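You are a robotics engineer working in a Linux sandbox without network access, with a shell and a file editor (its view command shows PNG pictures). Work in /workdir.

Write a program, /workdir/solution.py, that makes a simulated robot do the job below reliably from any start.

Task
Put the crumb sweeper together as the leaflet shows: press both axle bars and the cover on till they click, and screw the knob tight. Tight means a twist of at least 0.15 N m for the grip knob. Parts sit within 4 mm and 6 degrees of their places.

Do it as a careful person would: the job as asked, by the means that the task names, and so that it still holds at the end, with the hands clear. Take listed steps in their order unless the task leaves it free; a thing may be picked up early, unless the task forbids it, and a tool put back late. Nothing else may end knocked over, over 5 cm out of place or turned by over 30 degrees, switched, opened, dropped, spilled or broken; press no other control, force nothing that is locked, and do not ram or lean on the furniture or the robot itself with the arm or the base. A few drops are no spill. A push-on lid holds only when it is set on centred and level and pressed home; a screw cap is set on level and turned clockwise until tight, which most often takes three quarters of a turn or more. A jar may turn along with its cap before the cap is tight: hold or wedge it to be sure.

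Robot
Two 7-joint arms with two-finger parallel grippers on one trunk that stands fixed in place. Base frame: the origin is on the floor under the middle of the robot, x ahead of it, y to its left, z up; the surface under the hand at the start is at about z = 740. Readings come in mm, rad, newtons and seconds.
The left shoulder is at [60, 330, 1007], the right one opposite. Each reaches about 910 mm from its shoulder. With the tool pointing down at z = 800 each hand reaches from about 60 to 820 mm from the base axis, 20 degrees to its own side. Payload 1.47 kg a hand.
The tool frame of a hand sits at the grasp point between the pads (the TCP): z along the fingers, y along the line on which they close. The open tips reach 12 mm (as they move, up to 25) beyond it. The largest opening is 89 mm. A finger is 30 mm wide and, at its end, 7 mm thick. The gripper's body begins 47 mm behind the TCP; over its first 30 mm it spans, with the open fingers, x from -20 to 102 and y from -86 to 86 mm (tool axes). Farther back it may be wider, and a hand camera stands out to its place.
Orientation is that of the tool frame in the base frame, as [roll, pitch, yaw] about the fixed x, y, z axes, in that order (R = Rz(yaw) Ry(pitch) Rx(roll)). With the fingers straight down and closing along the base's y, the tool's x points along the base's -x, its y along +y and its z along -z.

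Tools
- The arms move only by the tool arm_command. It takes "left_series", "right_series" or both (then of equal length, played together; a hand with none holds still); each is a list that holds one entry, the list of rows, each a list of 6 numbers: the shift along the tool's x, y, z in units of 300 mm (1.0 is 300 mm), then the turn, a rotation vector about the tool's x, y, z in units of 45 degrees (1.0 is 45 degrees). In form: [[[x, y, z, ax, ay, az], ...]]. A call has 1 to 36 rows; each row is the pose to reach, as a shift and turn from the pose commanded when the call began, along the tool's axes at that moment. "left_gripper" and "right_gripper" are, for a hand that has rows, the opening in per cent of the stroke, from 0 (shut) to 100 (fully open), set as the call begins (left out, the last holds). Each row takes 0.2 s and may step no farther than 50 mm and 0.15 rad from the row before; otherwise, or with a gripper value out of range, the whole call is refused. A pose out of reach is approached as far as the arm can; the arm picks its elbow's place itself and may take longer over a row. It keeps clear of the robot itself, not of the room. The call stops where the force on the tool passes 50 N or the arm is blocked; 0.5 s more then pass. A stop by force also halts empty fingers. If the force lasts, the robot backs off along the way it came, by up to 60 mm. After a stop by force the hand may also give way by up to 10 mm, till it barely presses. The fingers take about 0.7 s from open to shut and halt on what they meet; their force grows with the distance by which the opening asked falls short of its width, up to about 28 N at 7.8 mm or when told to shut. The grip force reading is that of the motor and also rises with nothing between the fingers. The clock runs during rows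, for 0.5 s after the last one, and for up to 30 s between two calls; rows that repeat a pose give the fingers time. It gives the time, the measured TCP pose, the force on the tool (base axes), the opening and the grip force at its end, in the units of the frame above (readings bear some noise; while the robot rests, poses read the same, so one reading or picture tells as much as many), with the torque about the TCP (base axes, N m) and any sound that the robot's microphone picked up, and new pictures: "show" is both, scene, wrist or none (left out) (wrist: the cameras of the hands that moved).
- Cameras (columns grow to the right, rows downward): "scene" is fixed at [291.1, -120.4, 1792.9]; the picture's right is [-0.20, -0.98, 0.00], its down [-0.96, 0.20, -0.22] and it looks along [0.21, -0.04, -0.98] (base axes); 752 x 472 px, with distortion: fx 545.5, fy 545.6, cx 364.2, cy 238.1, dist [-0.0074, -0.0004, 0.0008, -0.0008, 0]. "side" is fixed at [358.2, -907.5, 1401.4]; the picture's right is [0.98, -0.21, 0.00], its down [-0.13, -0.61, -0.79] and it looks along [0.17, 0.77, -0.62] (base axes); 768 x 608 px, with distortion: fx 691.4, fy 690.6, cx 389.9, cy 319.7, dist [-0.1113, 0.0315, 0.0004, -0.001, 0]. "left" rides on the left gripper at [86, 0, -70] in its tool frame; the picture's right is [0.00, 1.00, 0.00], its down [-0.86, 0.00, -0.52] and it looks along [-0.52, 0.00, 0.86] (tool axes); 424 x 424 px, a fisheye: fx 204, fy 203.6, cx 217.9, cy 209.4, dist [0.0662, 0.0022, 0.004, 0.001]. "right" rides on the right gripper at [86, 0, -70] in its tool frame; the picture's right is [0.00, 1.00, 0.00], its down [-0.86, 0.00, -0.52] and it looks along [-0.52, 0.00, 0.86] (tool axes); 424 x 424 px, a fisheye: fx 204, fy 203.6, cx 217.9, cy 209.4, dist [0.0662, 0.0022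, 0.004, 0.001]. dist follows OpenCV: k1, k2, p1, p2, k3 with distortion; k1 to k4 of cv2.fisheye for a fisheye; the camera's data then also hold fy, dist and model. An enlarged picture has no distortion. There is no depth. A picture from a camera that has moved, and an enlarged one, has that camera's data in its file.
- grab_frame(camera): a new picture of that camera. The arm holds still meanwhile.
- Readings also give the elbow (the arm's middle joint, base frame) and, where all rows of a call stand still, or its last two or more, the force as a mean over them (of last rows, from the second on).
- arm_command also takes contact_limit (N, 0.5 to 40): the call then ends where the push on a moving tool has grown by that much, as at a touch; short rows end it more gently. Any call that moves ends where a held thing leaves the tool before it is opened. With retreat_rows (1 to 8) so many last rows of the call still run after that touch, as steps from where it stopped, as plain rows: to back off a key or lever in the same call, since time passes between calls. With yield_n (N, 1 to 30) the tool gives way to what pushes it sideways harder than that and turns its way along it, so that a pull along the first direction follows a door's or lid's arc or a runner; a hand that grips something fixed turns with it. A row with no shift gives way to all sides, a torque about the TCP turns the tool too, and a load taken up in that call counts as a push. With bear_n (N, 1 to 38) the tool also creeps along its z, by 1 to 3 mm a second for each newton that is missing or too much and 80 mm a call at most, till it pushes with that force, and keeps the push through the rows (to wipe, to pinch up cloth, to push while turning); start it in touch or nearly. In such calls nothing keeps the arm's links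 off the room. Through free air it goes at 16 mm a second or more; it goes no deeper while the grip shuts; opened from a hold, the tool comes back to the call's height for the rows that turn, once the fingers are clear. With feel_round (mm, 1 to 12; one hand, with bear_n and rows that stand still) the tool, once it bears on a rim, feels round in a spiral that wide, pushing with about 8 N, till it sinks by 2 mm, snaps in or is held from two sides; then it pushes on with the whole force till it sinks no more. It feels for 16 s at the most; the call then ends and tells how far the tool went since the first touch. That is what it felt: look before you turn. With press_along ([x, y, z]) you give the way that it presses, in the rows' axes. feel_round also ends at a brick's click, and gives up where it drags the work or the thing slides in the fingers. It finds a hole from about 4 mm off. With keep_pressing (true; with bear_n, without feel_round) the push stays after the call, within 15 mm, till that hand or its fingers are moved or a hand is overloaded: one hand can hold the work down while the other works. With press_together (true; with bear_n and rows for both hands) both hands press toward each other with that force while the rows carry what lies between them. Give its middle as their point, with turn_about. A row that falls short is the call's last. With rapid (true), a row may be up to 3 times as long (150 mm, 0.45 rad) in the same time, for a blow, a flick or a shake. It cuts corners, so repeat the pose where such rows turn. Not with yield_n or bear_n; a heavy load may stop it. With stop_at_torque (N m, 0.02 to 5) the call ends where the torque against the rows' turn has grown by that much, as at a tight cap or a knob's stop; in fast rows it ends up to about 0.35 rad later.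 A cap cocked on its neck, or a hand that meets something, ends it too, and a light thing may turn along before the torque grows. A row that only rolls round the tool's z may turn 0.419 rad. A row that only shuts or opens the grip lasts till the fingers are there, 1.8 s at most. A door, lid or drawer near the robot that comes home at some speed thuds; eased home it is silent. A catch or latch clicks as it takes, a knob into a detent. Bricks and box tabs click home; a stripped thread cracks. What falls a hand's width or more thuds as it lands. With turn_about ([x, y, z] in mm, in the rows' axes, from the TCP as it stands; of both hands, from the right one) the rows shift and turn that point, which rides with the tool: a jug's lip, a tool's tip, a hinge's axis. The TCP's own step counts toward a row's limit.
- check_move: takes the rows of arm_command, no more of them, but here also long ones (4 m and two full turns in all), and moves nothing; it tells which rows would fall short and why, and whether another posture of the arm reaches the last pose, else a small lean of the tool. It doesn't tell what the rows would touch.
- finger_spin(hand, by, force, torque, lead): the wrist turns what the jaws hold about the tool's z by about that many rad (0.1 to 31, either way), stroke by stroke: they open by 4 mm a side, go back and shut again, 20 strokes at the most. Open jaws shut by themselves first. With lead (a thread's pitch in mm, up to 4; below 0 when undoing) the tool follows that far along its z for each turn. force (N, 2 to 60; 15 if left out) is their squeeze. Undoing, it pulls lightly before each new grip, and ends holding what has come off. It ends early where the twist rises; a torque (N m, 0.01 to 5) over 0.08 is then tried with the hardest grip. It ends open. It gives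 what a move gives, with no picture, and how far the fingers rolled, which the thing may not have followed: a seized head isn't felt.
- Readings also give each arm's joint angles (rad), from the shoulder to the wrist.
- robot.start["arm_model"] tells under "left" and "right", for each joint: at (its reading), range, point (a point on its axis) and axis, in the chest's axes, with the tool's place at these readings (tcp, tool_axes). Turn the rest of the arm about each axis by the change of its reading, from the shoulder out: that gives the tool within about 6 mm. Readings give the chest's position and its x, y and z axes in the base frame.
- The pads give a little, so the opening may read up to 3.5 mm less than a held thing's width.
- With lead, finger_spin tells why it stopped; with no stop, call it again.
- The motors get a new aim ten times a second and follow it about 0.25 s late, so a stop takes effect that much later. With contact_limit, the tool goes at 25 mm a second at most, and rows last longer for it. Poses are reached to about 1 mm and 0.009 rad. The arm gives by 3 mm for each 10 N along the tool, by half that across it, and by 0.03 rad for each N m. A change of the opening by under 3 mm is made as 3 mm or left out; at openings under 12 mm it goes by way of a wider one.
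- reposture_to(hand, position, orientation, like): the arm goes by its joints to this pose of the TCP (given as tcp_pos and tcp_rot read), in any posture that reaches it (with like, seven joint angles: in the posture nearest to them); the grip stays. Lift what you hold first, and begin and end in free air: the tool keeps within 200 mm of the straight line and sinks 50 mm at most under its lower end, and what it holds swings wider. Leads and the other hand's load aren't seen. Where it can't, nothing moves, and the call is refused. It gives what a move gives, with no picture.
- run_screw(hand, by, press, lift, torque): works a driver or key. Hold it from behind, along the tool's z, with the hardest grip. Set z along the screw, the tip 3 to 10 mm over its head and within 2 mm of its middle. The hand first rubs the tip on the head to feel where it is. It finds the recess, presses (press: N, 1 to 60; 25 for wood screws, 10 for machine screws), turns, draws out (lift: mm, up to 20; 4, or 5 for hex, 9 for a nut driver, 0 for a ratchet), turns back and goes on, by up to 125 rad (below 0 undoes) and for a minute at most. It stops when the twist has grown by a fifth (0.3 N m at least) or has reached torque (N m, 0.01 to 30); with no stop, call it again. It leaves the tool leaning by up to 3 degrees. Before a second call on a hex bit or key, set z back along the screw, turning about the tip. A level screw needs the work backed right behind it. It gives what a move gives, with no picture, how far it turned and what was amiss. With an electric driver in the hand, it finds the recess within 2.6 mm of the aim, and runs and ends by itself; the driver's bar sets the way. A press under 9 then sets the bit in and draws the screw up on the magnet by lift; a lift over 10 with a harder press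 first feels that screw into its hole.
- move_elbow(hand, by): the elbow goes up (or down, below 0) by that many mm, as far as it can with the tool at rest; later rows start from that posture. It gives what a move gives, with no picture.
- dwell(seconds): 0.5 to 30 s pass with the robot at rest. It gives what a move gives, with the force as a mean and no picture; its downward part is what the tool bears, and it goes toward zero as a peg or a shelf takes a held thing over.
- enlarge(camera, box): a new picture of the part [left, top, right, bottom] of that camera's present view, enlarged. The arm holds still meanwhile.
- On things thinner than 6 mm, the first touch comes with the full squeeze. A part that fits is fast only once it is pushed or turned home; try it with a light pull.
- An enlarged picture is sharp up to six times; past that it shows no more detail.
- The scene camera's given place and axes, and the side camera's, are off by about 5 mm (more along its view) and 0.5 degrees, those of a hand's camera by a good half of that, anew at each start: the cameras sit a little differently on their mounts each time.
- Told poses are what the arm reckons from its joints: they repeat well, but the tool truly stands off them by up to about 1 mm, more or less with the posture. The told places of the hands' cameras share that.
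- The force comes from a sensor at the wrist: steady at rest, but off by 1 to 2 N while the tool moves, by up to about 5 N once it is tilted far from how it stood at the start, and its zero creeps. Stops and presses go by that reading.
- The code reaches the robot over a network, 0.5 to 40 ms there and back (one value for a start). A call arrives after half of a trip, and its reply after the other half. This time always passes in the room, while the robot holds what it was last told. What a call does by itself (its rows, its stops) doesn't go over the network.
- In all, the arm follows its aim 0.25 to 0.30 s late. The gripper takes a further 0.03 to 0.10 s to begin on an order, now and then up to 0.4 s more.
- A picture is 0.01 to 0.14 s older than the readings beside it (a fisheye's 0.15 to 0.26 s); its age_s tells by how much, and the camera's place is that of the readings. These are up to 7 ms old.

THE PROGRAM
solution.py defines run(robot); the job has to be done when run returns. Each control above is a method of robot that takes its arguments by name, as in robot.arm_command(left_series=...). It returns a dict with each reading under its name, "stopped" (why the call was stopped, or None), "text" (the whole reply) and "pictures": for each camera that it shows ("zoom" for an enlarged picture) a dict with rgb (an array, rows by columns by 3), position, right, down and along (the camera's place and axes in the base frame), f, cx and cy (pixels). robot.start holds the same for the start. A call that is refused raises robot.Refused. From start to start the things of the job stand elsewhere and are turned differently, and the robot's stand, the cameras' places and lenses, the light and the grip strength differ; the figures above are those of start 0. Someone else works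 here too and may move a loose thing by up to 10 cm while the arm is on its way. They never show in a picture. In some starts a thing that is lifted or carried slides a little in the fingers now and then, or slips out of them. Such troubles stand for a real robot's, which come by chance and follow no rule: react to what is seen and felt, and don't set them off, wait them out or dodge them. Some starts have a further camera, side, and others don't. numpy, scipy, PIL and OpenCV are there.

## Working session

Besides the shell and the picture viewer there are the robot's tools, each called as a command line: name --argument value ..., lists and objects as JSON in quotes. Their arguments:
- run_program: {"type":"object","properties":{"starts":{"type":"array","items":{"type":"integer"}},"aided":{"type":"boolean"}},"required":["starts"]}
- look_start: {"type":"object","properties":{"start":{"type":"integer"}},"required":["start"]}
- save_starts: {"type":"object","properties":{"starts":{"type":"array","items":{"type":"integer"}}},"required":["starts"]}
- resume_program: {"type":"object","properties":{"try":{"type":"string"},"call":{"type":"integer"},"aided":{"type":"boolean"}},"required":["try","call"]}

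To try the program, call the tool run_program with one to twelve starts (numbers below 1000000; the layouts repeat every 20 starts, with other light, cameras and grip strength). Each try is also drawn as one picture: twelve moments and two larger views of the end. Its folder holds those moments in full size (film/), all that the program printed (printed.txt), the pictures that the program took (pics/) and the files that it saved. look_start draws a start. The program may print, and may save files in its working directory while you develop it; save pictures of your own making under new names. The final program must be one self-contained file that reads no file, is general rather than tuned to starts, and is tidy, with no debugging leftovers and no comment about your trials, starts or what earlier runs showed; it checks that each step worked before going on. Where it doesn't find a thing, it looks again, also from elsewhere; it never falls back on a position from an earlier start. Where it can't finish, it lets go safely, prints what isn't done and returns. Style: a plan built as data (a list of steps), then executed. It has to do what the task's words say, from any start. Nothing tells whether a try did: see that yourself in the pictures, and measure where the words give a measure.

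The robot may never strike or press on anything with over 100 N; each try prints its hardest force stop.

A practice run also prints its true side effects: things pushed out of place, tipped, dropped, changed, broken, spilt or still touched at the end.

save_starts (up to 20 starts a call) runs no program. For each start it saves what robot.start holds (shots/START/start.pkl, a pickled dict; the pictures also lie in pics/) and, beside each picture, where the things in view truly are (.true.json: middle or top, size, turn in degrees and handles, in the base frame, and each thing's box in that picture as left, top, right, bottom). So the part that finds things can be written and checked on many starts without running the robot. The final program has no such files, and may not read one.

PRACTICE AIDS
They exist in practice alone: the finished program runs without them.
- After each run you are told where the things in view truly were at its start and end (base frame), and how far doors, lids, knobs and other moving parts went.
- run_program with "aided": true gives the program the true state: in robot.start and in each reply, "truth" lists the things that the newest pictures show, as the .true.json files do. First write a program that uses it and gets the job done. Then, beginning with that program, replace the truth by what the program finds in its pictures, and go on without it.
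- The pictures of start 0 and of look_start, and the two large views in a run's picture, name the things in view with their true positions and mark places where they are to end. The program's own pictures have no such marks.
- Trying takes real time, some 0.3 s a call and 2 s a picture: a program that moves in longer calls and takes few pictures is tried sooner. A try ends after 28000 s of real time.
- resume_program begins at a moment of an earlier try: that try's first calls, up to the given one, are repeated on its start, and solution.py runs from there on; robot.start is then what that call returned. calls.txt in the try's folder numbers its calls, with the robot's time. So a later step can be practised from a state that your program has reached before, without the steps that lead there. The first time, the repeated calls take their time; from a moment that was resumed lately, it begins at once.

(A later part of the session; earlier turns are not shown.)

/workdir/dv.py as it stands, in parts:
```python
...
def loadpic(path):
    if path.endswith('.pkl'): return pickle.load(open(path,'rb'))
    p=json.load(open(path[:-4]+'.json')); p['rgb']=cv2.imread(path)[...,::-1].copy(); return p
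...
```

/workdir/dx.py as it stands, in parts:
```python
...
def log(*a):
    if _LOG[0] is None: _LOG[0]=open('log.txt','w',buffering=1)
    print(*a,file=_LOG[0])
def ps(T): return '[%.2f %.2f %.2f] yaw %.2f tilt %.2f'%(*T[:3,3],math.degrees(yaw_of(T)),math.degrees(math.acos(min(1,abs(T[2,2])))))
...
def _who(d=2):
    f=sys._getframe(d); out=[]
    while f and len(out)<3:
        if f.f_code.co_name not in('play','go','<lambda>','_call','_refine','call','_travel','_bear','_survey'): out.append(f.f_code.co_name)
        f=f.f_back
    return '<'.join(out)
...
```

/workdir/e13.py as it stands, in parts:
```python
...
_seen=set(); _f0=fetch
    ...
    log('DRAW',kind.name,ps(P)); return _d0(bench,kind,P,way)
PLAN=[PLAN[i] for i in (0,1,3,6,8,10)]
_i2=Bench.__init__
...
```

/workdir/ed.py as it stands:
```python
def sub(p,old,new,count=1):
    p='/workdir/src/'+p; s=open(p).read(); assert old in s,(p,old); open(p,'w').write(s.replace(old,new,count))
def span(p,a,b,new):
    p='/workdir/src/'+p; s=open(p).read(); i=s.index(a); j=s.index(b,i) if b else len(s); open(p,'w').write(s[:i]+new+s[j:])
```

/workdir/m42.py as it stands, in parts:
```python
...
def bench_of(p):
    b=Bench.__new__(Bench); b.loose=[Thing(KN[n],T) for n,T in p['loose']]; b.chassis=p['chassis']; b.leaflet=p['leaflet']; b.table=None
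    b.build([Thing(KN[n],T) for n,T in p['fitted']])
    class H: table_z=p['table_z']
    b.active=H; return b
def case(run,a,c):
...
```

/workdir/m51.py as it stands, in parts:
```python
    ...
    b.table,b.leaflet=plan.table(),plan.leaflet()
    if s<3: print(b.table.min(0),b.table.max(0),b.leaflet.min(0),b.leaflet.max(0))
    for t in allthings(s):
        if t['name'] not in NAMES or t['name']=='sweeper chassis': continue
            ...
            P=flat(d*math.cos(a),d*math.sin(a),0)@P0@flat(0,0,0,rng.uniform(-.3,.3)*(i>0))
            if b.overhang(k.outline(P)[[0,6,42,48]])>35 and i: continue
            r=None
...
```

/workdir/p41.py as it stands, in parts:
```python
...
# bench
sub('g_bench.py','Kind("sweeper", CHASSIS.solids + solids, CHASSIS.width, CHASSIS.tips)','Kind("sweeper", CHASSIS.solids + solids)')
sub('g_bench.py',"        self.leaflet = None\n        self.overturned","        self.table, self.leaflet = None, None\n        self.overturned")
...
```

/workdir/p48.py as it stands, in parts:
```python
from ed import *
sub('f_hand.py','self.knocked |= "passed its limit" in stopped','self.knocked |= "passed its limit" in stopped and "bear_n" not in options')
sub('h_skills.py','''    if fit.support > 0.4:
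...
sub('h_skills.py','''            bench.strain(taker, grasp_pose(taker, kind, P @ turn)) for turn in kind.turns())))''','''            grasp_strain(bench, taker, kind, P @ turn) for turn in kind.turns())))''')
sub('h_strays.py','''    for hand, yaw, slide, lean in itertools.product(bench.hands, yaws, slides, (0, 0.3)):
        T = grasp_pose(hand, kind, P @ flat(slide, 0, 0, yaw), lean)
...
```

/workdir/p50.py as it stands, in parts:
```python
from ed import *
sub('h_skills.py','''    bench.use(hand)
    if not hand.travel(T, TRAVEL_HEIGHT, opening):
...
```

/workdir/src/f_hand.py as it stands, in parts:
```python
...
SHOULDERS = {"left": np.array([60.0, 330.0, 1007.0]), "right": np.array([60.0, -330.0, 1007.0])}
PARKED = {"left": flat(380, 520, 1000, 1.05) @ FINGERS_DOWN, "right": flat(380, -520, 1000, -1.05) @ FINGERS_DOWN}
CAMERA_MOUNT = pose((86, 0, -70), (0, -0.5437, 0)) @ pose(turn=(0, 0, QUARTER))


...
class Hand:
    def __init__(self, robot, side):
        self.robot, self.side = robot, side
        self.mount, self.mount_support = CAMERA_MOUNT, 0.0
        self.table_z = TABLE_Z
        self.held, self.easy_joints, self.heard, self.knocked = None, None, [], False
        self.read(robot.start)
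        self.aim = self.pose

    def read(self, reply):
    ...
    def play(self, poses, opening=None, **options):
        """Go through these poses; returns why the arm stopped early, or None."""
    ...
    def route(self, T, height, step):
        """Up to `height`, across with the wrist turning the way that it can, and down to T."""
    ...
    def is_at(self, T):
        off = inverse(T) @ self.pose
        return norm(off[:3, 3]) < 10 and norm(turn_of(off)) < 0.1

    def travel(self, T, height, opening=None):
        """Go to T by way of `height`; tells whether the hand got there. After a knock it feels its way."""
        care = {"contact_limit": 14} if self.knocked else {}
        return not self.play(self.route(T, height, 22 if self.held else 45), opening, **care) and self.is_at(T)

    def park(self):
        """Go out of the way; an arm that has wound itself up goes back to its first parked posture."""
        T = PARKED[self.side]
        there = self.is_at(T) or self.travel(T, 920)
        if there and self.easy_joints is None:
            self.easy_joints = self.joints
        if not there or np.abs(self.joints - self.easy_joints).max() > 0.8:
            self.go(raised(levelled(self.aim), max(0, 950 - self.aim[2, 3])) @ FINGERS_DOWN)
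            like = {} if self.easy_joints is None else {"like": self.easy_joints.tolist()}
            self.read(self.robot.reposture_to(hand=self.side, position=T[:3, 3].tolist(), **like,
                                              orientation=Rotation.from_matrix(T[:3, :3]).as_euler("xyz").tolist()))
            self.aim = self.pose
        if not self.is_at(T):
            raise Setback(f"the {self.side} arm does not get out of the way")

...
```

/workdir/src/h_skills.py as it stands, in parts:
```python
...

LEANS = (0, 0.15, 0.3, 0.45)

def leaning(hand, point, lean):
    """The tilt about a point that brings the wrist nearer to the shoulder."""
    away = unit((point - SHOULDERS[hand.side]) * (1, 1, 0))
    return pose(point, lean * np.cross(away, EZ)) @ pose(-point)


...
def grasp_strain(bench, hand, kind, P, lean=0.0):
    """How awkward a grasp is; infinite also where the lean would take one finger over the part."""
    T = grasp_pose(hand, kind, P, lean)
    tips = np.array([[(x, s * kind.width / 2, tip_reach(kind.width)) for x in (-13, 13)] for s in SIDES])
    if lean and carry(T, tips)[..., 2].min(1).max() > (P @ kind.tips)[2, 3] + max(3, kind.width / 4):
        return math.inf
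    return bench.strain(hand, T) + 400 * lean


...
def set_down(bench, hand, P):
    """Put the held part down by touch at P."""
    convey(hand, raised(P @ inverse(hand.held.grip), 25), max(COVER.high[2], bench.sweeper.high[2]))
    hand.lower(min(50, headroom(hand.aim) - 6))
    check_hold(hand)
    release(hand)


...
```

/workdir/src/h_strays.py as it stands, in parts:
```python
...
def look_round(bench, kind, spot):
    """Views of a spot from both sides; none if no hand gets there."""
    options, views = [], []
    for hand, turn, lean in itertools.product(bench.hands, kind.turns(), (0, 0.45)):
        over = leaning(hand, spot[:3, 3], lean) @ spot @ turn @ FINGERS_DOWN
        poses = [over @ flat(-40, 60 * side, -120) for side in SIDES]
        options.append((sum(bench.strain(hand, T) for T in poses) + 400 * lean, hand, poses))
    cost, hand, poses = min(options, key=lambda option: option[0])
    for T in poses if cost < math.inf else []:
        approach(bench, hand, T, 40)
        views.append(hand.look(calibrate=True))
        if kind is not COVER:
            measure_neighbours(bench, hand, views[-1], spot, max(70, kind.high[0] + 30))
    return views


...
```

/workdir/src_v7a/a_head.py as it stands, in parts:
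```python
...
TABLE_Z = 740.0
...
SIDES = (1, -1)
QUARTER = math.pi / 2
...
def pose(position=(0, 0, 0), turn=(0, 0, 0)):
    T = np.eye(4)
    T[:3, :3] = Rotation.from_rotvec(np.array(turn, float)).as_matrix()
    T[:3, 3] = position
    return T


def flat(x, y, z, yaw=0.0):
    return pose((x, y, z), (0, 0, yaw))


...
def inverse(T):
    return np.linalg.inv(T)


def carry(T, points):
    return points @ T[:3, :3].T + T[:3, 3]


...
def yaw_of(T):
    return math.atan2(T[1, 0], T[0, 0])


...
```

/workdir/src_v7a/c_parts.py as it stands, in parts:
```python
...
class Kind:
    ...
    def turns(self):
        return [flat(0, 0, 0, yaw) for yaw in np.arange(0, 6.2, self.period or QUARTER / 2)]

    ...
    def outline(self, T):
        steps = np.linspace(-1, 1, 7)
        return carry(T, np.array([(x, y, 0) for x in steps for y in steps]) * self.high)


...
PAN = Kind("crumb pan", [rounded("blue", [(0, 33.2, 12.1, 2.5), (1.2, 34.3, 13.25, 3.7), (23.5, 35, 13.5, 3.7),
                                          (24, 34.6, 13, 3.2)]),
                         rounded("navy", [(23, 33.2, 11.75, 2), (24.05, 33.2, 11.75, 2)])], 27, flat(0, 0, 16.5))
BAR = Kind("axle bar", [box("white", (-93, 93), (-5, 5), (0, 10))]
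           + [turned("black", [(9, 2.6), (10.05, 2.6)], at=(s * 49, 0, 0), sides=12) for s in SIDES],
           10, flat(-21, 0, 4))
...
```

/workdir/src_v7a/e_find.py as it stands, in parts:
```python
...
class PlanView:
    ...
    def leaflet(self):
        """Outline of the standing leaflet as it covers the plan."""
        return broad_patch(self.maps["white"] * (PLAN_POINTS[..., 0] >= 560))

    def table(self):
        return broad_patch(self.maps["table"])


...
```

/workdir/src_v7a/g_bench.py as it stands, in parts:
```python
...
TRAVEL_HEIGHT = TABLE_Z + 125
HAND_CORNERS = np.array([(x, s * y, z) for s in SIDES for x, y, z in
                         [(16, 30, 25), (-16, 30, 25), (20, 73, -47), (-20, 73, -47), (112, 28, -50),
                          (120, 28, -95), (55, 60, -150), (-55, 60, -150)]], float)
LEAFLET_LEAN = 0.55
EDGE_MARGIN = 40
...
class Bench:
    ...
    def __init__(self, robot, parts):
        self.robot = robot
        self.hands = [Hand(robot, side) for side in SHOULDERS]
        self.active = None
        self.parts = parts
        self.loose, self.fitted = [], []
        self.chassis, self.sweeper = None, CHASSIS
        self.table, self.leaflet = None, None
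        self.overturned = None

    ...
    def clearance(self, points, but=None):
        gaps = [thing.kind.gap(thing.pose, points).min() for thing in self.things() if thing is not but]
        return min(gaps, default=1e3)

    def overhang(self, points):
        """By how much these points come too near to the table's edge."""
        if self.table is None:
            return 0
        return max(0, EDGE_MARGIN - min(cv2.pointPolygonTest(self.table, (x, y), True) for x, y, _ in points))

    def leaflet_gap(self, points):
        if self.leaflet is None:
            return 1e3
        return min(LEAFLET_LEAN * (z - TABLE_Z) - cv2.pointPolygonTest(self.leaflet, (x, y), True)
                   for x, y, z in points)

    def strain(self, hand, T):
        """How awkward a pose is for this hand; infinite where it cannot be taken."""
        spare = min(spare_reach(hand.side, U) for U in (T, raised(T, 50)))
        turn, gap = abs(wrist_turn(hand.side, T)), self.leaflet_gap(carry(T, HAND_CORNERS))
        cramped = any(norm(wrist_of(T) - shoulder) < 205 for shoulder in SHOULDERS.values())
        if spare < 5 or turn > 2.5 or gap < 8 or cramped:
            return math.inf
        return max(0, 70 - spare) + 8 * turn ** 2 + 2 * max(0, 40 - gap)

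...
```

```bash
cd /workdir && cat > p51.py <<'E'
from ed import *
HC='''HAND_CORNERS = np.array([(x, s * y, z) for s in SIDES for x, y, z in
                         [(16, 30, 25), (-16, 30, 25), (20, 73, -47), (-20, 73, -47), (112, 28, -50),
                          (120, 28, -95), (55, 60, -150), (-55, 60, -150)]], float)
'''
sub('g_bench.py',HC,'')
sub('f_hand.py','''pose(turn=(0, 0, QUARTER))
''','''pose(turn=(0, 0, QUARTER))
'''+HC+'''OPEN_LANE = 500.0  # an x at which the hand passes well in front of the leaflet
''')
sub('f_hand.py','''    def __init__(self, robot, side):
        self.robot, self.side = robot, side
''','''    def __init__(self, robot, side, leaflet_gap):
        self.robot, self.side, self.leaflet_gap = robot, side, leaflet_gap
''')
span('f_hand.py','    def travel(','    def park(','''    def extent(self):
        """Points round the hand and what it holds, in the tool's axes."""
        return np.vstack([HAND_CORNERS, self.held.kind.outline(self.held.grip)]) if self.held else HAND_CORNERS

    def travel(self, T, height, opening=None):
        """Go to T by way of `height` and round the leaflet; tells whether the hand got there.
        After a knock it feels its way."""
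        step, care = 22 if self.held else 45, {"contact_limit": 14} if self.knocked else {}
        goals = [T]
        if min(self.leaflet_gap(carry(U, self.extent())) for U in self.route(T, height, step)) < 5:
            goals[:0] = [flat(min(0, OPEN_LANE - U[0, 3]), 0, max(0, height - U[2, 3])) @ U for U in (self.aim, T)]
        return not any(self.play(self.route(U, height, step), opening, **care) for U in goals) and self.is_at(T)

''')
sub('g_bench.py','[Hand(robot, side) for side in SHOULDERS]','[Hand(robot, side, self.leaflet_gap) for side in SHOULDERS]')
span('g_bench.py','    def leaflet_gap','    def strain','''    def leaflet_gap(self, points):
        """How far these points stay from the leaflet, which leans away from the robot."""
        if self.leaflet is None:
            return 1e3
        return min(-cv2.pointPolygonTest(self.leaflet, (x - LEAFLET_LEAN * (z - TABLE_Z), y), True)
                   for x, y, z in points)

''')
E
python3 p51.py && ./final.sh && python3 - <<'E'
import re
s=open('/workdir/m51.py').read()
s=s.replace("    if s<3: print(b.table.min(0),b.table.max(0),b.leaflet.min(0),b.leaflet.max(0))\n","""    b.table=None
    fs=sorted(f for f in glob.glob('runs/04[0-4]_start*/c003.pkl')+glob.glob('runs/03*_start*/c003.pkl') if int(f.split('start')[1].split('/')[0])%20==s)
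    b.leaflet=loadpic(sorted(glob.glob(fs[-1][:-8]+'c0*.pkl'))[2])['leaflet']
""").replace("if b.overhang(k.outline(P)[[0,6,42,48]])>35 and i: continue","if b.leaflet_gap(k.outline(flat(*P[:2,3],740,yaw_of(P))))<10 and i: continue")
open('/workdir/m51.py','w').write(s)
E
python3 m51.py
```

```text
1742 lines
('axle bar', False) {0: 40}
('axle bar', True) {0: 1177, 'LEAFLET': 1, 0.15: 5}
('brush roller', False) {0: 38, 0.15: 2}
('brush roller', True) {0: 1110, 0.3: 6, 0.15: 18, 0.45: 2}
('comb', False) {0: 20}
('comb', True) {0: 588, 0.45: 1, 0.15: 11}
('cover', False) {0: 20}
('cover', True) {0: 571, 0.15: 6}
('crumb pan', False) {0: 37, 0.15: 2, 0.3: 1}
('crumb pan', True) {0: 1003, 0.15: 60, 0.3: 14, 0.45: 3}
('grip knob', False) {0: 20}
('grip knob', True) {0: 589, 'NONE': 1, 0.45: 1}
('wheel axle', False) {0: 40}
('wheel axle', True) {0.15: 12, 0: 1163, 0.3: 3, 'NONE': 4, 'LEAFLET': 1}
axle bar [(0, 'LEAFLET', 737, -151, -92)]
wheel axle [(6, 'NONE', 243, 299, 32), (6, 'NONE', 195, 277, 24), (6, 'NONE', 247, 305, 29), (6, 'NONE', 216, 228, 10), (11, 'LEAFLET', 706, -167, -98)]
grip knob [(11, 'NONE', 256, -317, -7)]
```

```bash
cd /workdir && cat > p52.py <<'E'
from ed import *
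sub('h_skills.py','LEANS = (0, 0.15, 0.3, 0.45)','LEANS = (0, 0.15, 0.3, 0.45, -0.15, -0.3)')
sub('h_skills.py','return bench.strain(hand, T) + 400 * lean','return bench.strain(hand, T) + 400 * abs(lean)')
E
python3 p52.py && ./final.sh && python3 m51.py | tail -4 && cat >> dx.py <<'E'
_rt0=Hand.route
def _route(s,T,*a):
    w=_rt0(s,T,*a); g=min(s.leaflet_gap(carry(U,s.extent())) for U in w)
    if g<25: log('      ROUTEGAP %.0f'%g)
    return w
Hand.route=_route
E
cat > e14.py <<'E'

_far0=_far
def _far(bench,hand,kind):
    if kind in (BAR,PAN): return _far0(bench,hand,kind)
    if kind.name in _seen: return False
    _seen.add(kind.name)
    grip=hand.held.grip; S=SHOULDERS[hand.side]; opts=[]
    for b in np.arange(-0.5,0.5,0.05):
        for yaw in (QUARTER,-QUARTER):
            Q=flat(S[0],S[1],hand.table_z+kind.rest,b)@flat(188,0,0,yaw)
            T=leaning(hand,Q[:3,3],-0.2)@Q@inverse(grip)
            if bench.clearance(kind.outline(Q))>20: opts.append((bench.strain(hand,T)+5*bench.overhang(kind.outline(Q)),T,Q))
    if not opts: return False
    c,T,Q=min(opts,key=lambda o:o[0]); log('FAR near',kind.name,ps(Q),c,bench.overhang(kind.outline(Q)))
    if c==math.inf or bench.overhang([Q[:3,3]])>25: return False
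    set_down(bench,hand,T@grip); return True
PLAN=[FULL[i] for i in (0,1,2,3,4,6,7,8,10)]
E
sed -i 's/^PLAN=\[PLAN/FULL=PLAN; PLAN=[PLAN/' e13.py; ./mk.sh e13.py e14.py
```

```text
1742 lines
('wheel axle', False) {0: 40}
('wheel axle', True) {0.15: 12, 0: 1163, 0.3: 3, -0.15: 3, -0.3: 1, 'LEAFLET': 1}
axle bar [(0, 'LEAFLET', 737, -151, -92)]
wheel axle [(11, 'LEAFLET', 706, -167, -98)]
```

run_program --starts '[1,6,11,14]'

```text
start 1: the program ran to its end; ended at 286 s after 136 calls; force stops 0; side effects: none; picture: runs/047_start1/film.png
truly, at the start (base frame, mm): sweeper chassis middle [415.0, -49.0, 754.0], turned -71.0 degrees; wheel axle middle [458.0, 155.0, 749.0], turned 63.0 degrees; brush roller middle [295.0, 134.0, 752.0], turned -39.0 degrees; crumb pan middle [556.0, 88.0, 752.0], turned 75.0 degrees; wheel axle middle [551.0, -114.0, 749.0], turned 31.0 degrees; brush roller middle [245.0, -43.0, 752.0], turned -4.0 degrees; crumb pan middle [576.0, 221.0, 752.0], turned -24.0 degrees; brush comb middle [342.0, 218.0, 751.0], turned -96.0 degrees; axle bar middle [610.0, -135.0, 745.0], turned 85.0 degrees; axle bar middle [295.0, -39.0, 745.0], turned -95.0 degrees; sweeper cover middle [513.0, -357.0, 762.0], turned -42.0 degrees; grip knob middle [342.0, -320.0, 757.0], turned -69.0 degrees; leaflet middle [787.0, -132.0, 873.0], turned -91.0 degrees
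truly, at the end (base frame, mm): sweeper chassis middle [415.0, -49.0, 754.0], turned -71.0 degrees; wheel axle middle [440.0, -122.0, 749.0], turned 109.0 degrees; brush roller middle [295.0, 134.0, 752.0], turned -39.0 degrees; crumb pan middle [556.0, 88.0, 752.0], turned 75.0 degrees; wheel axle middle [390.0, 24.0, 749.0], turned 109.0 degrees; brush roller middle [246.0, 329.0, 752.0], turned 0.0 degrees; crumb pan middle [576.0, 221.0, 752.0], turned -24.0 degrees; brush comb middle [342.0, 218.0, 751.0], turned -96.0 degrees; axle bar middle [610.0, -135.0, 745.0], turned 85.0 degrees; axle bar middle [295.0, -39.0, 745.0], turned -95.0 degrees; sweeper cover middle [513.0, -357.0, 762.0], turned -42.0 degrees; grip knob middle [342.0, -320.0, 757.0], turned -69.0 degrees; toothpick pot middle [330.0, 765.0, 770.0], turned -90.0 degrees; white dish middle [535.0, 695.0, 748.0], turned -90.0 degrees
put in the wheel axle: injected
put in the brush roller: injected
put in the brush roller: the arm did not get where it was sent
put in the brush roller: the arm did not get where it was sent
put in the brush roller: the arm did not get where it was sent
put in the brush roller: the arm did not get where it was sent
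Not done: put in the brush roller, put in the brush roller, put in the crumb pan, put in the crumb pan, put in the axle bar, put in the axle bar

start 6: the program ran to its end; ended at 743 s after 363 calls; force stops 0; side effects: none; picture: runs/047_start6/film.png
truly, at the start (base frame, mm): sweeper chassis middle [381.0, -76.0, 754.0], turned 112.0 degrees; wheel axle middle [270.0, 214.0, 749.0], turned -67.0 degrees; brush roller middle [346.0, 143.0, 752.0], turned 88.0 degrees; crumb pan middle [628.0, -26.0, 752.0], turned 26.0 degrees; wheel axle middle [462.0, 139.0, 749.0], turned 82.0 degrees; brush roller middle [525.0, 37.0, 752.0], turned 137.0 degrees; crumb pan middle [431.0, 187.0, 752.0], turned -92.0 degrees; brush comb middle [456.0, 345.0, 751.0], turned 63.0 degrees; axle bar middle [368.0, 78.0, 745.0], turned -168.0 degrees; axle bar middle [275.0, -178.0, 745.0], turned -92.0 degrees; sweeper cover middle [538.0, -361.0, 762.0], turned 46.0 degrees; grip knob middle [387.0, -377.0, 757.0], turned -105.0 degrees; leaflet middle [789.0, -114.0, 873.0], turned -89.0 degrees
truly, at the end (base frame, mm): sweeper chassis middle [381.0, -76.0, 754.0], turned 112.0 degrees; wheel axle middle [410.0, -147.0, 749.0], turned -68.0 degrees; brush roller middle [375.0, -58.0, 752.0], turned 112.0 degrees; crumb pan middle [364.0, -30.0, 755.0], turned -68.0 degrees; wheel axle middle [353.0, -4.0, 749.0], turned 112.0 degrees; brush roller middle [389.0, -93.0, 752.0], turned -68.0 degrees; crumb pan middle [859.0, -623.0, 753.0], turned -21.0 degrees; brush comb middle [456.0, 345.0, 751.0], turned 63.0 degrees; axle bar middle [368.0, 78.0, 745.0], turned -168.0 degrees; axle bar middle [275.0, -178.0, 745.0], turned -92.0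 degrees; sweeper cover middle [538.0, -361.0, 762.0], turned 46.0 degrees; grip knob middle [387.0, -377.0, 757.0], turned -105.0 degrees; white dish middle [535.0, 745.0, 748.0], turned -90.0 degrees; toothpick pot middle [330.0, 815.0, 770.0], turned -90.0 degrees; tasting cup middle [305.0, -840.0, 757.0], turned -90.0 degrees; funnel lid middle [395.0, -850.0, 748.0], turned -90.0 degrees
put in the wheel axle: injected
put in the wheel axle: the wheel axle is not where it was
put in the brush roller: injected
put in the crumb pan: injected
put in the crumb pan: the fingers have missed the crumb pan
put in the crumb pan: the fingers have missed the crumb pan
put in the crumb pan: the crumb pan is out of reach
put in the crumb pan: the crumb pan is out of reach
put in the crumb pan: the crumb pan is out of reach
Not done: put in the crumb pan, put in the axle bar, put in the axle bar

start 11: the program ran to its end; ended at 373 s after 203 calls; force stops 0; side effects: none; picture: runs/047_start11/film.png
truly, at the start (base frame, mm): sweeper chassis middle [500.0, -206.0, 754.0], turned -180.0 degrees; wheel axle middle [660.0, -101.0, 749.0], turned 163.0 degrees; brush roller middle [394.0, 182.0, 752.0], turned 6.0 degrees; crumb pan middle [517.0, 203.0, 752.0], turned 104.0 degrees; wheel axle middle [480.0, 22.0, 749.0], turned -57.0 degrees; brush roller middle [493.0, -66.0, 752.0], turned 82.0 degrees; crumb pan middle [588.0, 36.0, 752.0], turned -94.0 degrees; brush comb middle [607.0, 133.0, 751.0], turned 99.0 degrees; axle bar middle [369.0, -134.0, 745.0], turned -89.0 degrees; axle bar middle [327.0, -82.0, 745.0], turned -95.0 degrees; sweeper cover middle [521.0, -433.0, 762.0], turned 163.0 degrees; grip knob middle [326.0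, -297.0, 757.0], turned -17.0 degrees; leaflet middle [823.0, -239.0, 873.0], turned -96.0 degrees
truly, at the end (base frame, mm): sweeper chassis middle [505.0, -206.0, 754.0], turned -179.0 degrees; wheel axle middle [428.0, -207.0, 749.0], turned -179.0 degrees; brush roller middle [524.0, -206.0, 752.0], turned 1.0 degrees; crumb pan middle [872.0, 122.0, 752.0], turned 165.0 degrees; wheel axle middle [582.0, -205.0, 749.0], turned 1.0 degrees; brush roller middle [485.0, -207.0, 752.0], turned -179.0 degrees; crumb pan middle [554.0, -205.0, 755.0], turned 1.0 degrees; brush comb middle [607.0, 133.0, 751.0], turned 99.0 degrees; axle bar middle [369.0, -134.0, 745.0], turned -89.0 degrees; axle bar middle [327.0, -82.0, 745.0], turned -95.0 degrees; sweeper cover middle [521.0, -433.0, 762.0], turned 163.0 degrees; grip knob middle [326.0, -297.0, 757.0], turned -17.0 degrees; toothpick pot middle [380.0, 715.0, 770.0], turned -90.0 degrees; white dish middle [585.0, 645.0, 748.0], turned -90.0 degrees; soy sauce cruet middle [420.0, 800.0, 783.0], turned -90.0 degrees
put in the crumb pan: injected
put in the crumb pan: the fingers have missed the crumb pan
put in the crumb pan: the fingers have missed the crumb pan
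put in the crumb pan: the crumb pan is out of reach
put in the crumb pan: the crumb pan is out of reach
Not done: put in the crumb pan, put in the axle bar, put in the axle bar

start 14: the program ran to its end; ended at 389 s after 210 calls; force stops 0; side effects: none; picture: runs/047_start14/film.png
truly, at the start (base frame, mm): sweeper chassis middle [540.0, -150.0, 754.0], turned -90.0 degrees; wheel axle middle [506.0, 34.0, 749.0], turned -35.0 degrees; brush roller middle [595.0, 125.0, 752.0], turned -93.0 degrees; crumb pan middle [605.0, 219.0, 752.0], turned 137.0 degrees; wheel axle middle [400.0, -37.0, 749.0], turned 101.0 degrees; brush roller middle [434.0, 141.0, 752.0], turned -166.0 degrees; crumb pan middle [602.0, 29.0, 752.0], turned 81.0 degrees; brush comb middle [401.0, -89.0, 751.0], turned -70.0 degrees; axle bar middle [404.0, -218.0, 745.0], turned 142.0 degrees; axle bar middle [653.0, -216.0, 745.0], turned 118.0 degrees; sweeper cover middle [568.0, -459.0, 762.0], turned -4.0 degrees; grip knob middle [480.0, -334.0, 757.0], turned 33.0 degrees
truly, at the end (base frame, mm): sweeper chassis middle [542.0, -150.0, 754.0], turned -90.0 degrees; wheel axle middle [542.0, -73.0, 749.0], turned -90.0 degrees; brush roller middle [541.0, -168.0, 752.0], turned -90.0 degrees; crumb pan middle [542.0, -101.0, 755.0], turned 90.0 degrees; wheel axle middle [541.0, -227.0, 749.0], turned 90.0 degrees; brush roller middle [541.0, -130.0, 752.0], turned 90.0 degrees; crumb pan middle [889.0, -455.0, 752.0], turned 171.0 degrees; brush comb middle [401.0, -89.0, 751.0], turned -70.0 degrees; axle bar middle [404.0, -218.0, 745.0], turned 142.0 degrees; axle bar middle [653.0, -216.0, 745.0], turned 118.0 degrees; sweeper cover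 middle [568.0, -459.0, 762.0], turned -4.0 degrees; grip knob middle [480.0, -334.0, 757.0], turned 33.0 degrees; white dish middle [635.0, 645.0, 748.0], turned -90.0 degrees
put in the crumb pan: injected
put in the crumb pan: the fingers have missed the crumb pan
put in the crumb pan: the fingers have missed the crumb pan
put in the crumb pan: the crumb pan is out of reach
put in the crumb pan: the crumb pan is out of reach
put in the crumb pan: the crumb pan is out of reach
Not done: put in the crumb pan, put in the axle bar, put in the axle bar
```

```bash
cd /workdir && grep -nE "FAR|DRAW|STRAY|SETBACK|SHORT|PICK|ROUTEGAP" runs/047_start1/log.txt | cut -c1-200 | head -24; tail -32 runs/047_start1/log.txt | cut -c1-330|head -22;  grep -nE "FAR|DRAW|STRAY|SETBACK|SHORT|PICK|ROUTEGAP" runs/047_start6/log.txt | cut -c1-200 | head -34; grep -c ROUTEGAP runs/047_*/log.txt
```

```text
6:== PICK wheel axle left lean 0
18:FAR near wheel axle [248.00 330.00 749.00] yaw 90.00 tilt 0.00 104.82491932888556 17.0
23:SETBACK injected
29:SHORT 3.2789257272007766 True
34:STRAY wheel axle ('up', '[246.84 330.23 748.93] yaw 89.54 tilt 0.01', 'room 69') truth None
35:== PICK wheel axle right lean 0
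66:== PICK wheel axle left lean -0.15
68:SHORT 3.3256578296632835 True
83:== PICK wheel axle left lean 0
114:== PICK brush roller left lean 0
125:FAR near brush roller [248.00 330.00 751.82] yaw -90.00 tilt 0.00 119.14441953159728 19.899993896484375
130:SETBACK injected
138:SHORT 35.64702449758645 False
140:SHORT 800.291478150305 False
144:SHORT 61.63050033171976 False
145:SETBACK the arm did not get where it was sent
148:SHORT 3.2465366161496174 True
154:SHORT 3.905699566112825 True
157:SHORT 35.84576686747105 False
159:SHORT 801.3118618864943 False
163:SHORT 65.60632160076914 False
164:SETBACK the arm did not get where it was sent
172:SHORT 36.83042719374661 False
174:SHORT 800.9653862683457 False
#114 231s rise<free_hand<run r [186.00 196.50 904.60] yaw 82.10 tilt 23.91 F [-0.5 -0.6 -1.3] T [ 0.16 -0.11 -0.03] o 39.6 q7 0.24
#115 237s <genexpr><travel<park r [380.50 -520.30 999.90] yaw -60.10 tilt 0.21 F [0.1 0.  0. ] T [-0.01  0.02 -0.01] o 39.6 q7 0.65
#116 pic scene overviews<find_stray<recover
#117 pic side overviews<find_stray<recover
#118 244s <genexpr><travel<approach r [292.70 246.80 851.40] yaw 92.70 tilt 25.85 F [-0.4 -1.  -1.6] T [ 0.23 -0.08 -0.02] o 39.6 q7 -0.16
#119 pic right look<look_round<find_stray
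#120 246s <genexpr><travel<approach r [195.80 248.00 865.30] yaw 92.82 tilt 25.79 F [-0.9 -0.6 -1.7] T [ 0.2  -0.12 -0.05] o 39.6 q7 0.09
SHORT 36.83042719374661 False
#121 246s <genexpr><travel<park r [196.30 248.10 866.50] yaw 92.70 tilt 25.85 F [-0.6 -1.2 -1.4] T [ 0.24 -0.12 -0.04] o 39.6 q7 0.08
SHORT 800.9653862683457 False
#122 247s park<approach<look_round r [196.60 248.10 868.80] yaw 92.59 tilt 25.34 F [-0.4 -1.  -1.4] T [ 0.22 -0.08 -0.03] o 39.6 q7 0.07
#123 250s park<approach<look_round r [380.90 -519.50 1000.00] yaw -60.22 tilt 0.21 F [ 0.1 -0.2 -0.1] T [0.01 0.01 0.  ] o 39.6 q7 0.68
#124 255s <genexpr><travel<approach r [186.90 195.80 874.60] yaw 81.88 tilt 24.10 F [-0.3 -0.9 -1.4] T [ 0.18 -0.08 -0.01] o 39.6 q7 0.38
SHORT 66.6901790976132 False
SETBACK the arm did not get where it was sent
#125 256s rise<free_hand<run r [187.60 195.20 904.90] yaw 82.28 tilt 24.21 F [-0.6 -0.8 -1.4] T [ 0.18 -0.13 -0.03] o 39.6 q7 0.24
#126 262s <genexpr><travel<park r [381.90 -520.60 998.70] yaw -60.10 tilt 0.24 F [ 0.4 -0.1 -0.1] T [ 0.    0.06 -0.01] o 39.6 q7 0.64
#127 pic scene overviews<find_stray<recover
#128 pic side overviews<find_stray<recover
#129 270s <genexpr><travel<approach r [290.20 247.30 850.60] yaw 92.70 tilt 25.49 F [-0.3 -0.7 -1.6] T [ 0.19 -0.06 -0.03] o 39.6 q7 -0.17
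#130 pic right look<look_round<find_stray
#131 272s <genexpr><travel<approach r [195.20 248.50 864.70] yaw 92.07 tilt 25.77 F [-0.5 -1.3 -1.7] T [ 0.26 -0.11 -0.03] o 39.6 q7 0.09
6:== PICK wheel axle right lean 0
19:FAR near wheel axle [247.06 -348.77 749.00] yaw -95.73 tilt 0.00 124.69597402099748 20.99196852216423
24:SETBACK injected
36:STRAY wheel axle None truth None
53:STRAY wheel axle ('up', '[462.29 139.93 748.96] yaw 170.86 tilt 0.01', 'room 0') truth None
70:STRAY wheel axle ('up', '[540.68 -100.17 748.96] yaw 134.55 tilt 0.01', 'room 51') truth None
71:== PICK wheel axle left lean 0
102:== PICK wheel axle left lean 0
106:SETBACK the wheel axle is not where it was
113:      ROUTEGAP 24
114:      ROUTEGAP 24
117:STRAY wheel axle None truth None
136:== PICK wheel axle right lean -0.15
151:== PICK wheel axle right lean 0
182:== PICK brush roller right lean 0
193:FAR near brush roller [247.06 -348.77 752.04] yaw 84.27 tilt 0.00 139.19462471966293 23.875760299881517
198:SETBACK injected
215:STRAY brush roller None truth None
231:== PICK brush roller right lean 0
262:== PICK brush roller right lean -0.15
277:== PICK brush roller right lean 0
308:== PICK crumb pan right lean 0
319:FAR crumb pan [717.56 -570.03 740.50] yaw 69.95 tilt 0.00 183.01951835559237
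329:SETBACK injected
340:STRAY crumb pan ('up', '[812.19 -602.93 752.33] yaw 69.69 tilt 0.02', 'room 287') truth None
341:== PICK crumb pan right lean 0
342:      ROUTEGAP -44
375:== PICK crumb pan right lean 0.45
386:SETBACK the fingers have missed the crumb pan
410:== PICK crumb pan right lean 0.45
421:SETBACK the fingers have missed the crumb pan
445:DRAW crumb pan [854.11 -630.65 740.00] yaw 70.26 tilt 0.00
446:SETBACK the crumb pan is out of reach
468:DRAW crumb pan [854.08 -630.64 740.00] yaw 70.29 tilt 0.00
runs/047_start1/log.txt:0
runs/047_start11/log.txt:0
runs/047_start14/log.txt:0
runs/047_start6/log.txt:3
```

```bash
cd /workdir && cat > p53.py <<'E'
from ed import *
sub('h_skills.py','(P @ kind.tips)[2, 3] + max(3, kind.width / 4):','(P @ kind.tips)[2, 3] + 4.2:')
sub('h_strays.py','kind.turns(), (0, 0.45)):','kind.turns(), (0, 0.45, -0.3)):')
sub('h_strays.py','for T in poses) + 400 * lean, hand','for T in poses) + 400 * abs(lean), hand')
E
python3 p53.py && ./final.sh && sed -i "s/'_travel','_bear'/'_travel','<genexpr>','_bear'/" dx.py && sed -i 's/PAN:100/PAN:85/' e13.py && ./mk.sh e13.py e14.py; sed -n 25,37p runs/047_start6/log.txt | cut -c1-200; python3 m48.py 047_start6 $(sed -n 25,37p runs/047_start6/log.txt | grep -oP '^#\K\d+(?= pic)')
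```

```text
1742 lines
#17 52s rise<free_hand<run r [257.90 -349.60 833.40] yaw -95.74 tilt 11.32 F [ 0.  -0.1  0.9] T [ 0.03 -0.03 -0.01] o 15.7 q7 1.20
#18 55s <genexpr><travel<park r [379.10 -520.50 999.60] yaw -60.22 tilt 0.24 F [-0.1 -0.1  0.5] T [ 0.04 -0.02 -0.01] o 15.7 q7 0.44
#19 56s park<use<overviews r [379.00 -520.50 999.60] yaw -60.22 tilt 0.24 F [-0.1 -0.1  0.5] T [ 0.03 -0.02 -0.01] o 15.7 q7 0.44
#20 59s park<use<overviews r [379.80 -519.90 1000.00] yaw -60.28 tilt 0.21 F [0.3 0.4 0.3] T [-0.03  0.04 -0.01] o 15.7 q7 0.93
#21 pic scene overviews<find_stray<recover
#22 pic side overviews<find_stray<recover
#23 66s <genexpr><travel<approach r [724.10 -370.90 881.60] yaw 86.12 tilt 25.66 F [-0.2  0.1  0. ] T [ 0.   -0.04 -0.01] o 39.5 q7 -1.98
#24 pic right look<look_round<find_stray
      fit look [722.93 -366.53 888.69] yaw 86.01 tilt 25.72 sup 1.00 n 163
#25 69s <genexpr><travel<approach r [617.00 -361.90 829.50] yaw 86.00 tilt 25.66 F [-0.2  0.  -0.1] T [ 0.01 -0.05 -0.03] o 39.5 q7 -2.24
#26 pic right look<look_round<find_stray
STRAY wheel axle None truth None
#27 75s <genexpr><travel<park r [380.40 -520.30 1000.40] yaw -59.93 tilt 0.36 F [0.1 0.  0.3] T [ 0.    0.   -0.01] o 39.5 q7 0.90
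```

View /workdir/v/a.png

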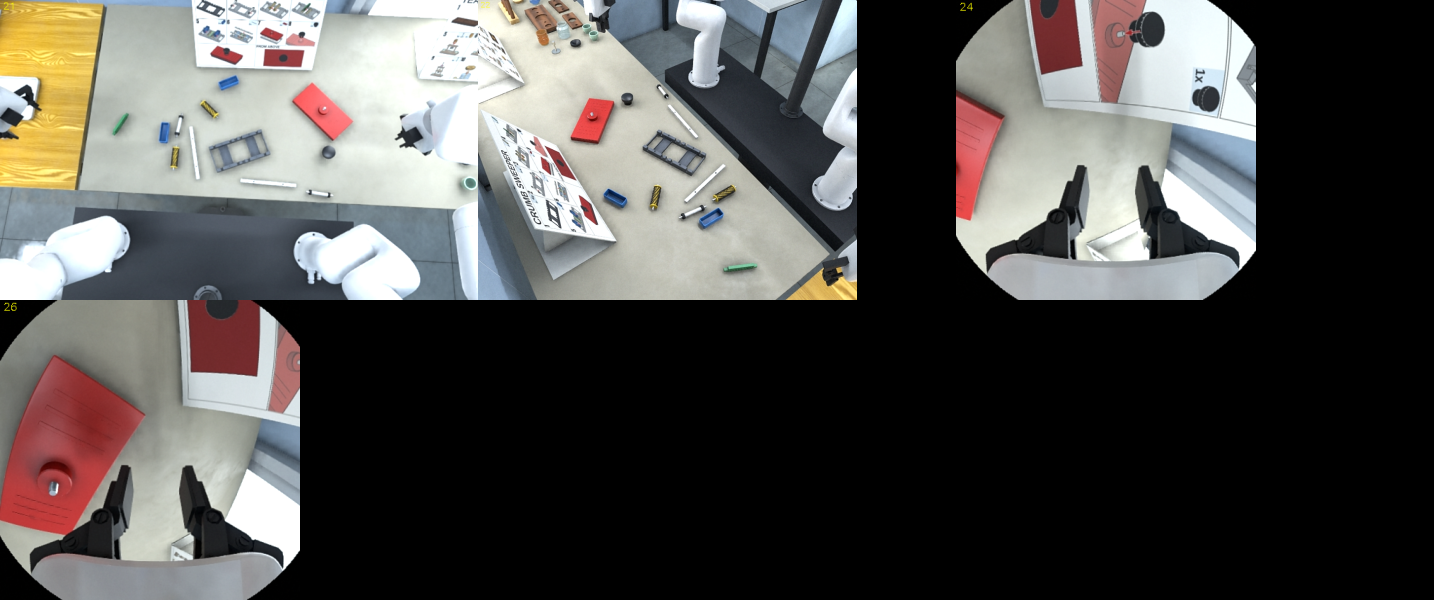

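run_program --starts '[1,6,11]'

```text
start 1: the program ran to its end; ended at 752 s after 407 calls; force stops 0; side effects: none; picture: runs/048_start1/film.png
truly, at the start (base frame, mm): sweeper chassis middle [415.0, -49.0, 754.0], turned -71.0 degrees; wheel axle middle [458.0, 155.0, 749.0], turned 63.0 degrees; brush roller middle [295.0, 134.0, 752.0], turned -39.0 degrees; crumb pan middle [556.0, 88.0, 752.0], turned 75.0 degrees; wheel axle middle [551.0, -114.0, 749.0], turned 31.0 degrees; brush roller middle [245.0, -43.0, 752.0], turned -4.0 degrees; crumb pan middle [576.0, 221.0, 752.0], turned -24.0 degrees; brush comb middle [342.0, 218.0, 751.0], turned -96.0 degrees; axle bar middle [610.0, -135.0, 745.0], turned 85.0 degrees; axle bar middle [295.0, -39.0, 745.0], turned -95.0 degrees; sweeper cover middle [513.0, -357.0, 762.0], turned -42.0 degrees; grip knob middle [342.0, -320.0, 757.0], turned -69.0 degrees; leaflet middle [787.0, -132.0, 873.0], turned -91.0 degrees
truly, at the end (base frame, mm): sweeper chassis middle [415.0, -48.0, 754.0], turned -71.0 degrees; wheel axle middle [439.0, -121.0, 749.0], turned 109.0 degrees; brush roller middle [409.0, -29.0, 752.0], turned -71.0 degrees; crumb pan middle [431.0, -95.0, 755.0], turned 108.0 degrees; wheel axle middle [390.0, 25.0, 749.0], turned 109.0 degrees; brush roller middle [420.0, -66.0, 752.0], turned 109.0 degrees; crumb pan middle [399.0, -1.0, 755.0], turned -71.0 degrees; brush comb middle [342.0, 218.0, 751.0], turned -96.0 degrees; axle bar middle [375.0, -61.0, 766.0], turned 108.0 degrees; axle bar middle [454.0, -34.0, 766.0], turned 108.0 degrees; sweeper cover middle [513.0, -357.0, 762.0], turned -42.0 degrees; grip knob middle [342.0, -320.0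, 757.0], turned -69.0 degrees; toothpick pot middle [330.0, 765.0, 770.0], turned -90.0 degrees; white dish middle [535.0, 695.0, 748.0], turned -90.0 degrees
put in the wheel axle: the wheel axle is not where it was
put in the wheel axle: the fingers met something at the wheel axle
put in the wheel axle: injected
put in the brush roller: injected
put in the crumb pan: injected
put in the crumb pan: injected
put in the axle bar: injected
put in the axle bar: injected
The sweeper is put together and its knob is tight.

start 6: the program ran to its end; ended at 474 s after 256 calls; force stops 0; side effects: none; picture: runs/048_start6/film.png
truly, at the start (base frame, mm): sweeper chassis middle [381.0, -76.0, 754.0], turned 112.0 degrees; wheel axle middle [270.0, 214.0, 749.0], turned -67.0 degrees; brush roller middle [346.0, 143.0, 752.0], turned 88.0 degrees; crumb pan middle [628.0, -26.0, 752.0], turned 26.0 degrees; wheel axle middle [462.0, 139.0, 749.0], turned 82.0 degrees; brush roller middle [525.0, 37.0, 752.0], turned 137.0 degrees; crumb pan middle [431.0, 187.0, 752.0], turned -92.0 degrees; brush comb middle [456.0, 345.0, 751.0], turned 63.0 degrees; axle bar middle [368.0, 78.0, 745.0], turned -168.0 degrees; axle bar middle [275.0, -178.0, 745.0], turned -92.0 degrees; sweeper cover middle [538.0, -361.0, 762.0], turned 46.0 degrees; grip knob middle [387.0, -377.0, 757.0], turned -105.0 degrees; leaflet middle [789.0, -114.0, 873.0], turned -89.0 degrees
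truly, at the end (base frame, mm): sweeper chassis middle [382.0, -74.0, 754.0], turned 112.0 degrees; wheel axle middle [410.0, -146.0, 749.0], turned -68.0 degrees; brush roller middle [374.0, -57.0, 752.0], turned 112.0 degrees; crumb pan middle [363.0, -29.0, 755.0], turned -68.0 degrees; wheel axle middle [352.0, -3.0, 749.0], turned 112.0 degrees; brush roller middle [389.0, -92.0, 752.0], turned 112.0 degrees; crumb pan middle [811.0, -604.0, 752.0], turned -21.0 degrees; brush comb middle [456.0, 345.0, 751.0], turned 63.0 degrees; axle bar middle [368.0, 78.0, 745.0], turned -168.0 degrees; axle bar middle [275.0, -178.0, 745.0], turned -92.0 degrees; sweeper cover middle [538.0, -361.0, 762.0], turned 46.0 degrees; grip knob middle [387.0, -377.0, 757.0], turned -105.0 degrees; white dish middle [535.0, 745.0, 748.0], turned -90.0 degrees; toothpick pot middle [330.0, 815.0, 770.0], turned -90.0 degrees; tasting cup middle [305.0, -840.0, 757.0], turned -90.0 degrees; funnel lid middle [395.0, -850.0, 748.0], turned -90.0 degrees
put in the wheel axle: injected
put in the brush roller: injected
put in the brush roller: the brush roller is not where it was
put in the crumb pan: injected
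put in the crumb pan: the fingers have missed the crumb pan
put in the crumb pan: the crumb pan is out of reach
put in the crumb pan: the crumb pan is out of reach
put in the crumb pan: the crumb pan is out of reach
put in the crumb pan: the crumb pan is out of reach
Not done: put in the crumb pan, put in the axle bar, put in the axle bar

start 11: the program ran to its end; ended at 479 s after 267 calls; force stops 0; side effects: none; picture: runs/048_start11/film.png
truly, at the start (base frame, mm): sweeper chassis middle [500.0, -206.0, 754.0], turned -180.0 degrees; wheel axle middle [660.0, -101.0, 749.0], turned 163.0 degrees; brush roller middle [394.0, 182.0, 752.0], turned 6.0 degrees; crumb pan middle [517.0, 203.0, 752.0], turned 104.0 degrees; wheel axle middle [480.0, 22.0, 749.0], turned -57.0 degrees; brush roller middle [493.0, -66.0, 752.0], turned 82.0 degrees; crumb pan middle [588.0, 36.0, 752.0], turned -94.0 degrees; brush comb middle [607.0, 133.0, 751.0], turned 99.0 degrees; axle bar middle [369.0, -134.0, 745.0], turned -89.0 degrees; axle bar middle [327.0, -82.0, 745.0], turned -95.0 degrees; sweeper cover middle [521.0, -433.0, 762.0], turned 163.0 degrees; grip knob middle [326.0, -297.0, 757.0], turned -17.0 degrees; leaflet middle [823.0, -239.0, 873.0], turned -96.0 degrees
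truly, at the end (base frame, mm): sweeper chassis middle [502.0, -207.0, 754.0], turned -179.0 degrees; wheel axle middle [425.0, -207.0, 749.0], turned -179.0 degrees; brush roller middle [521.0, -206.0, 752.0], turned 1.0 degrees; crumb pan middle [552.0, -206.0, 755.0], turned -179.0 degrees; wheel axle middle [579.0, -206.0, 749.0], turned 1.0 degrees; brush roller middle [483.0, -208.0, 752.0], turned -179.0 degrees; crumb pan middle [454.0, -208.0, 755.0], turned 1.0 degrees; brush comb middle [607.0, 133.0, 751.0], turned 99.0 degrees; axle bar middle [503.0, -248.0, 766.0], turned -179.0 degrees; axle bar middle [501.0, -166.0, 766.0], turned -179.0 degrees; sweeper cover middle [521.0, -433.0, 762.0], turned 163.0 degrees; grip knob middle [326.0, -297.0, 757.0], turned -17.0 degrees; toothpick pot middle [380.0, 715.0, 770.0], turned -90.0 degrees; white dish middle [585.0, 645.0, 748.0], turned -90.0 degrees; soy sauce cruet middle [420.0, 800.0, 783.0], turned -90.0 degrees; vinegar cruet middle [510.0, 795.0, 783.0], turned -90.0 degrees
put in the crumb pan: injected
put in the crumb pan: injected
The sweeper is put together and its knob is tight.
```

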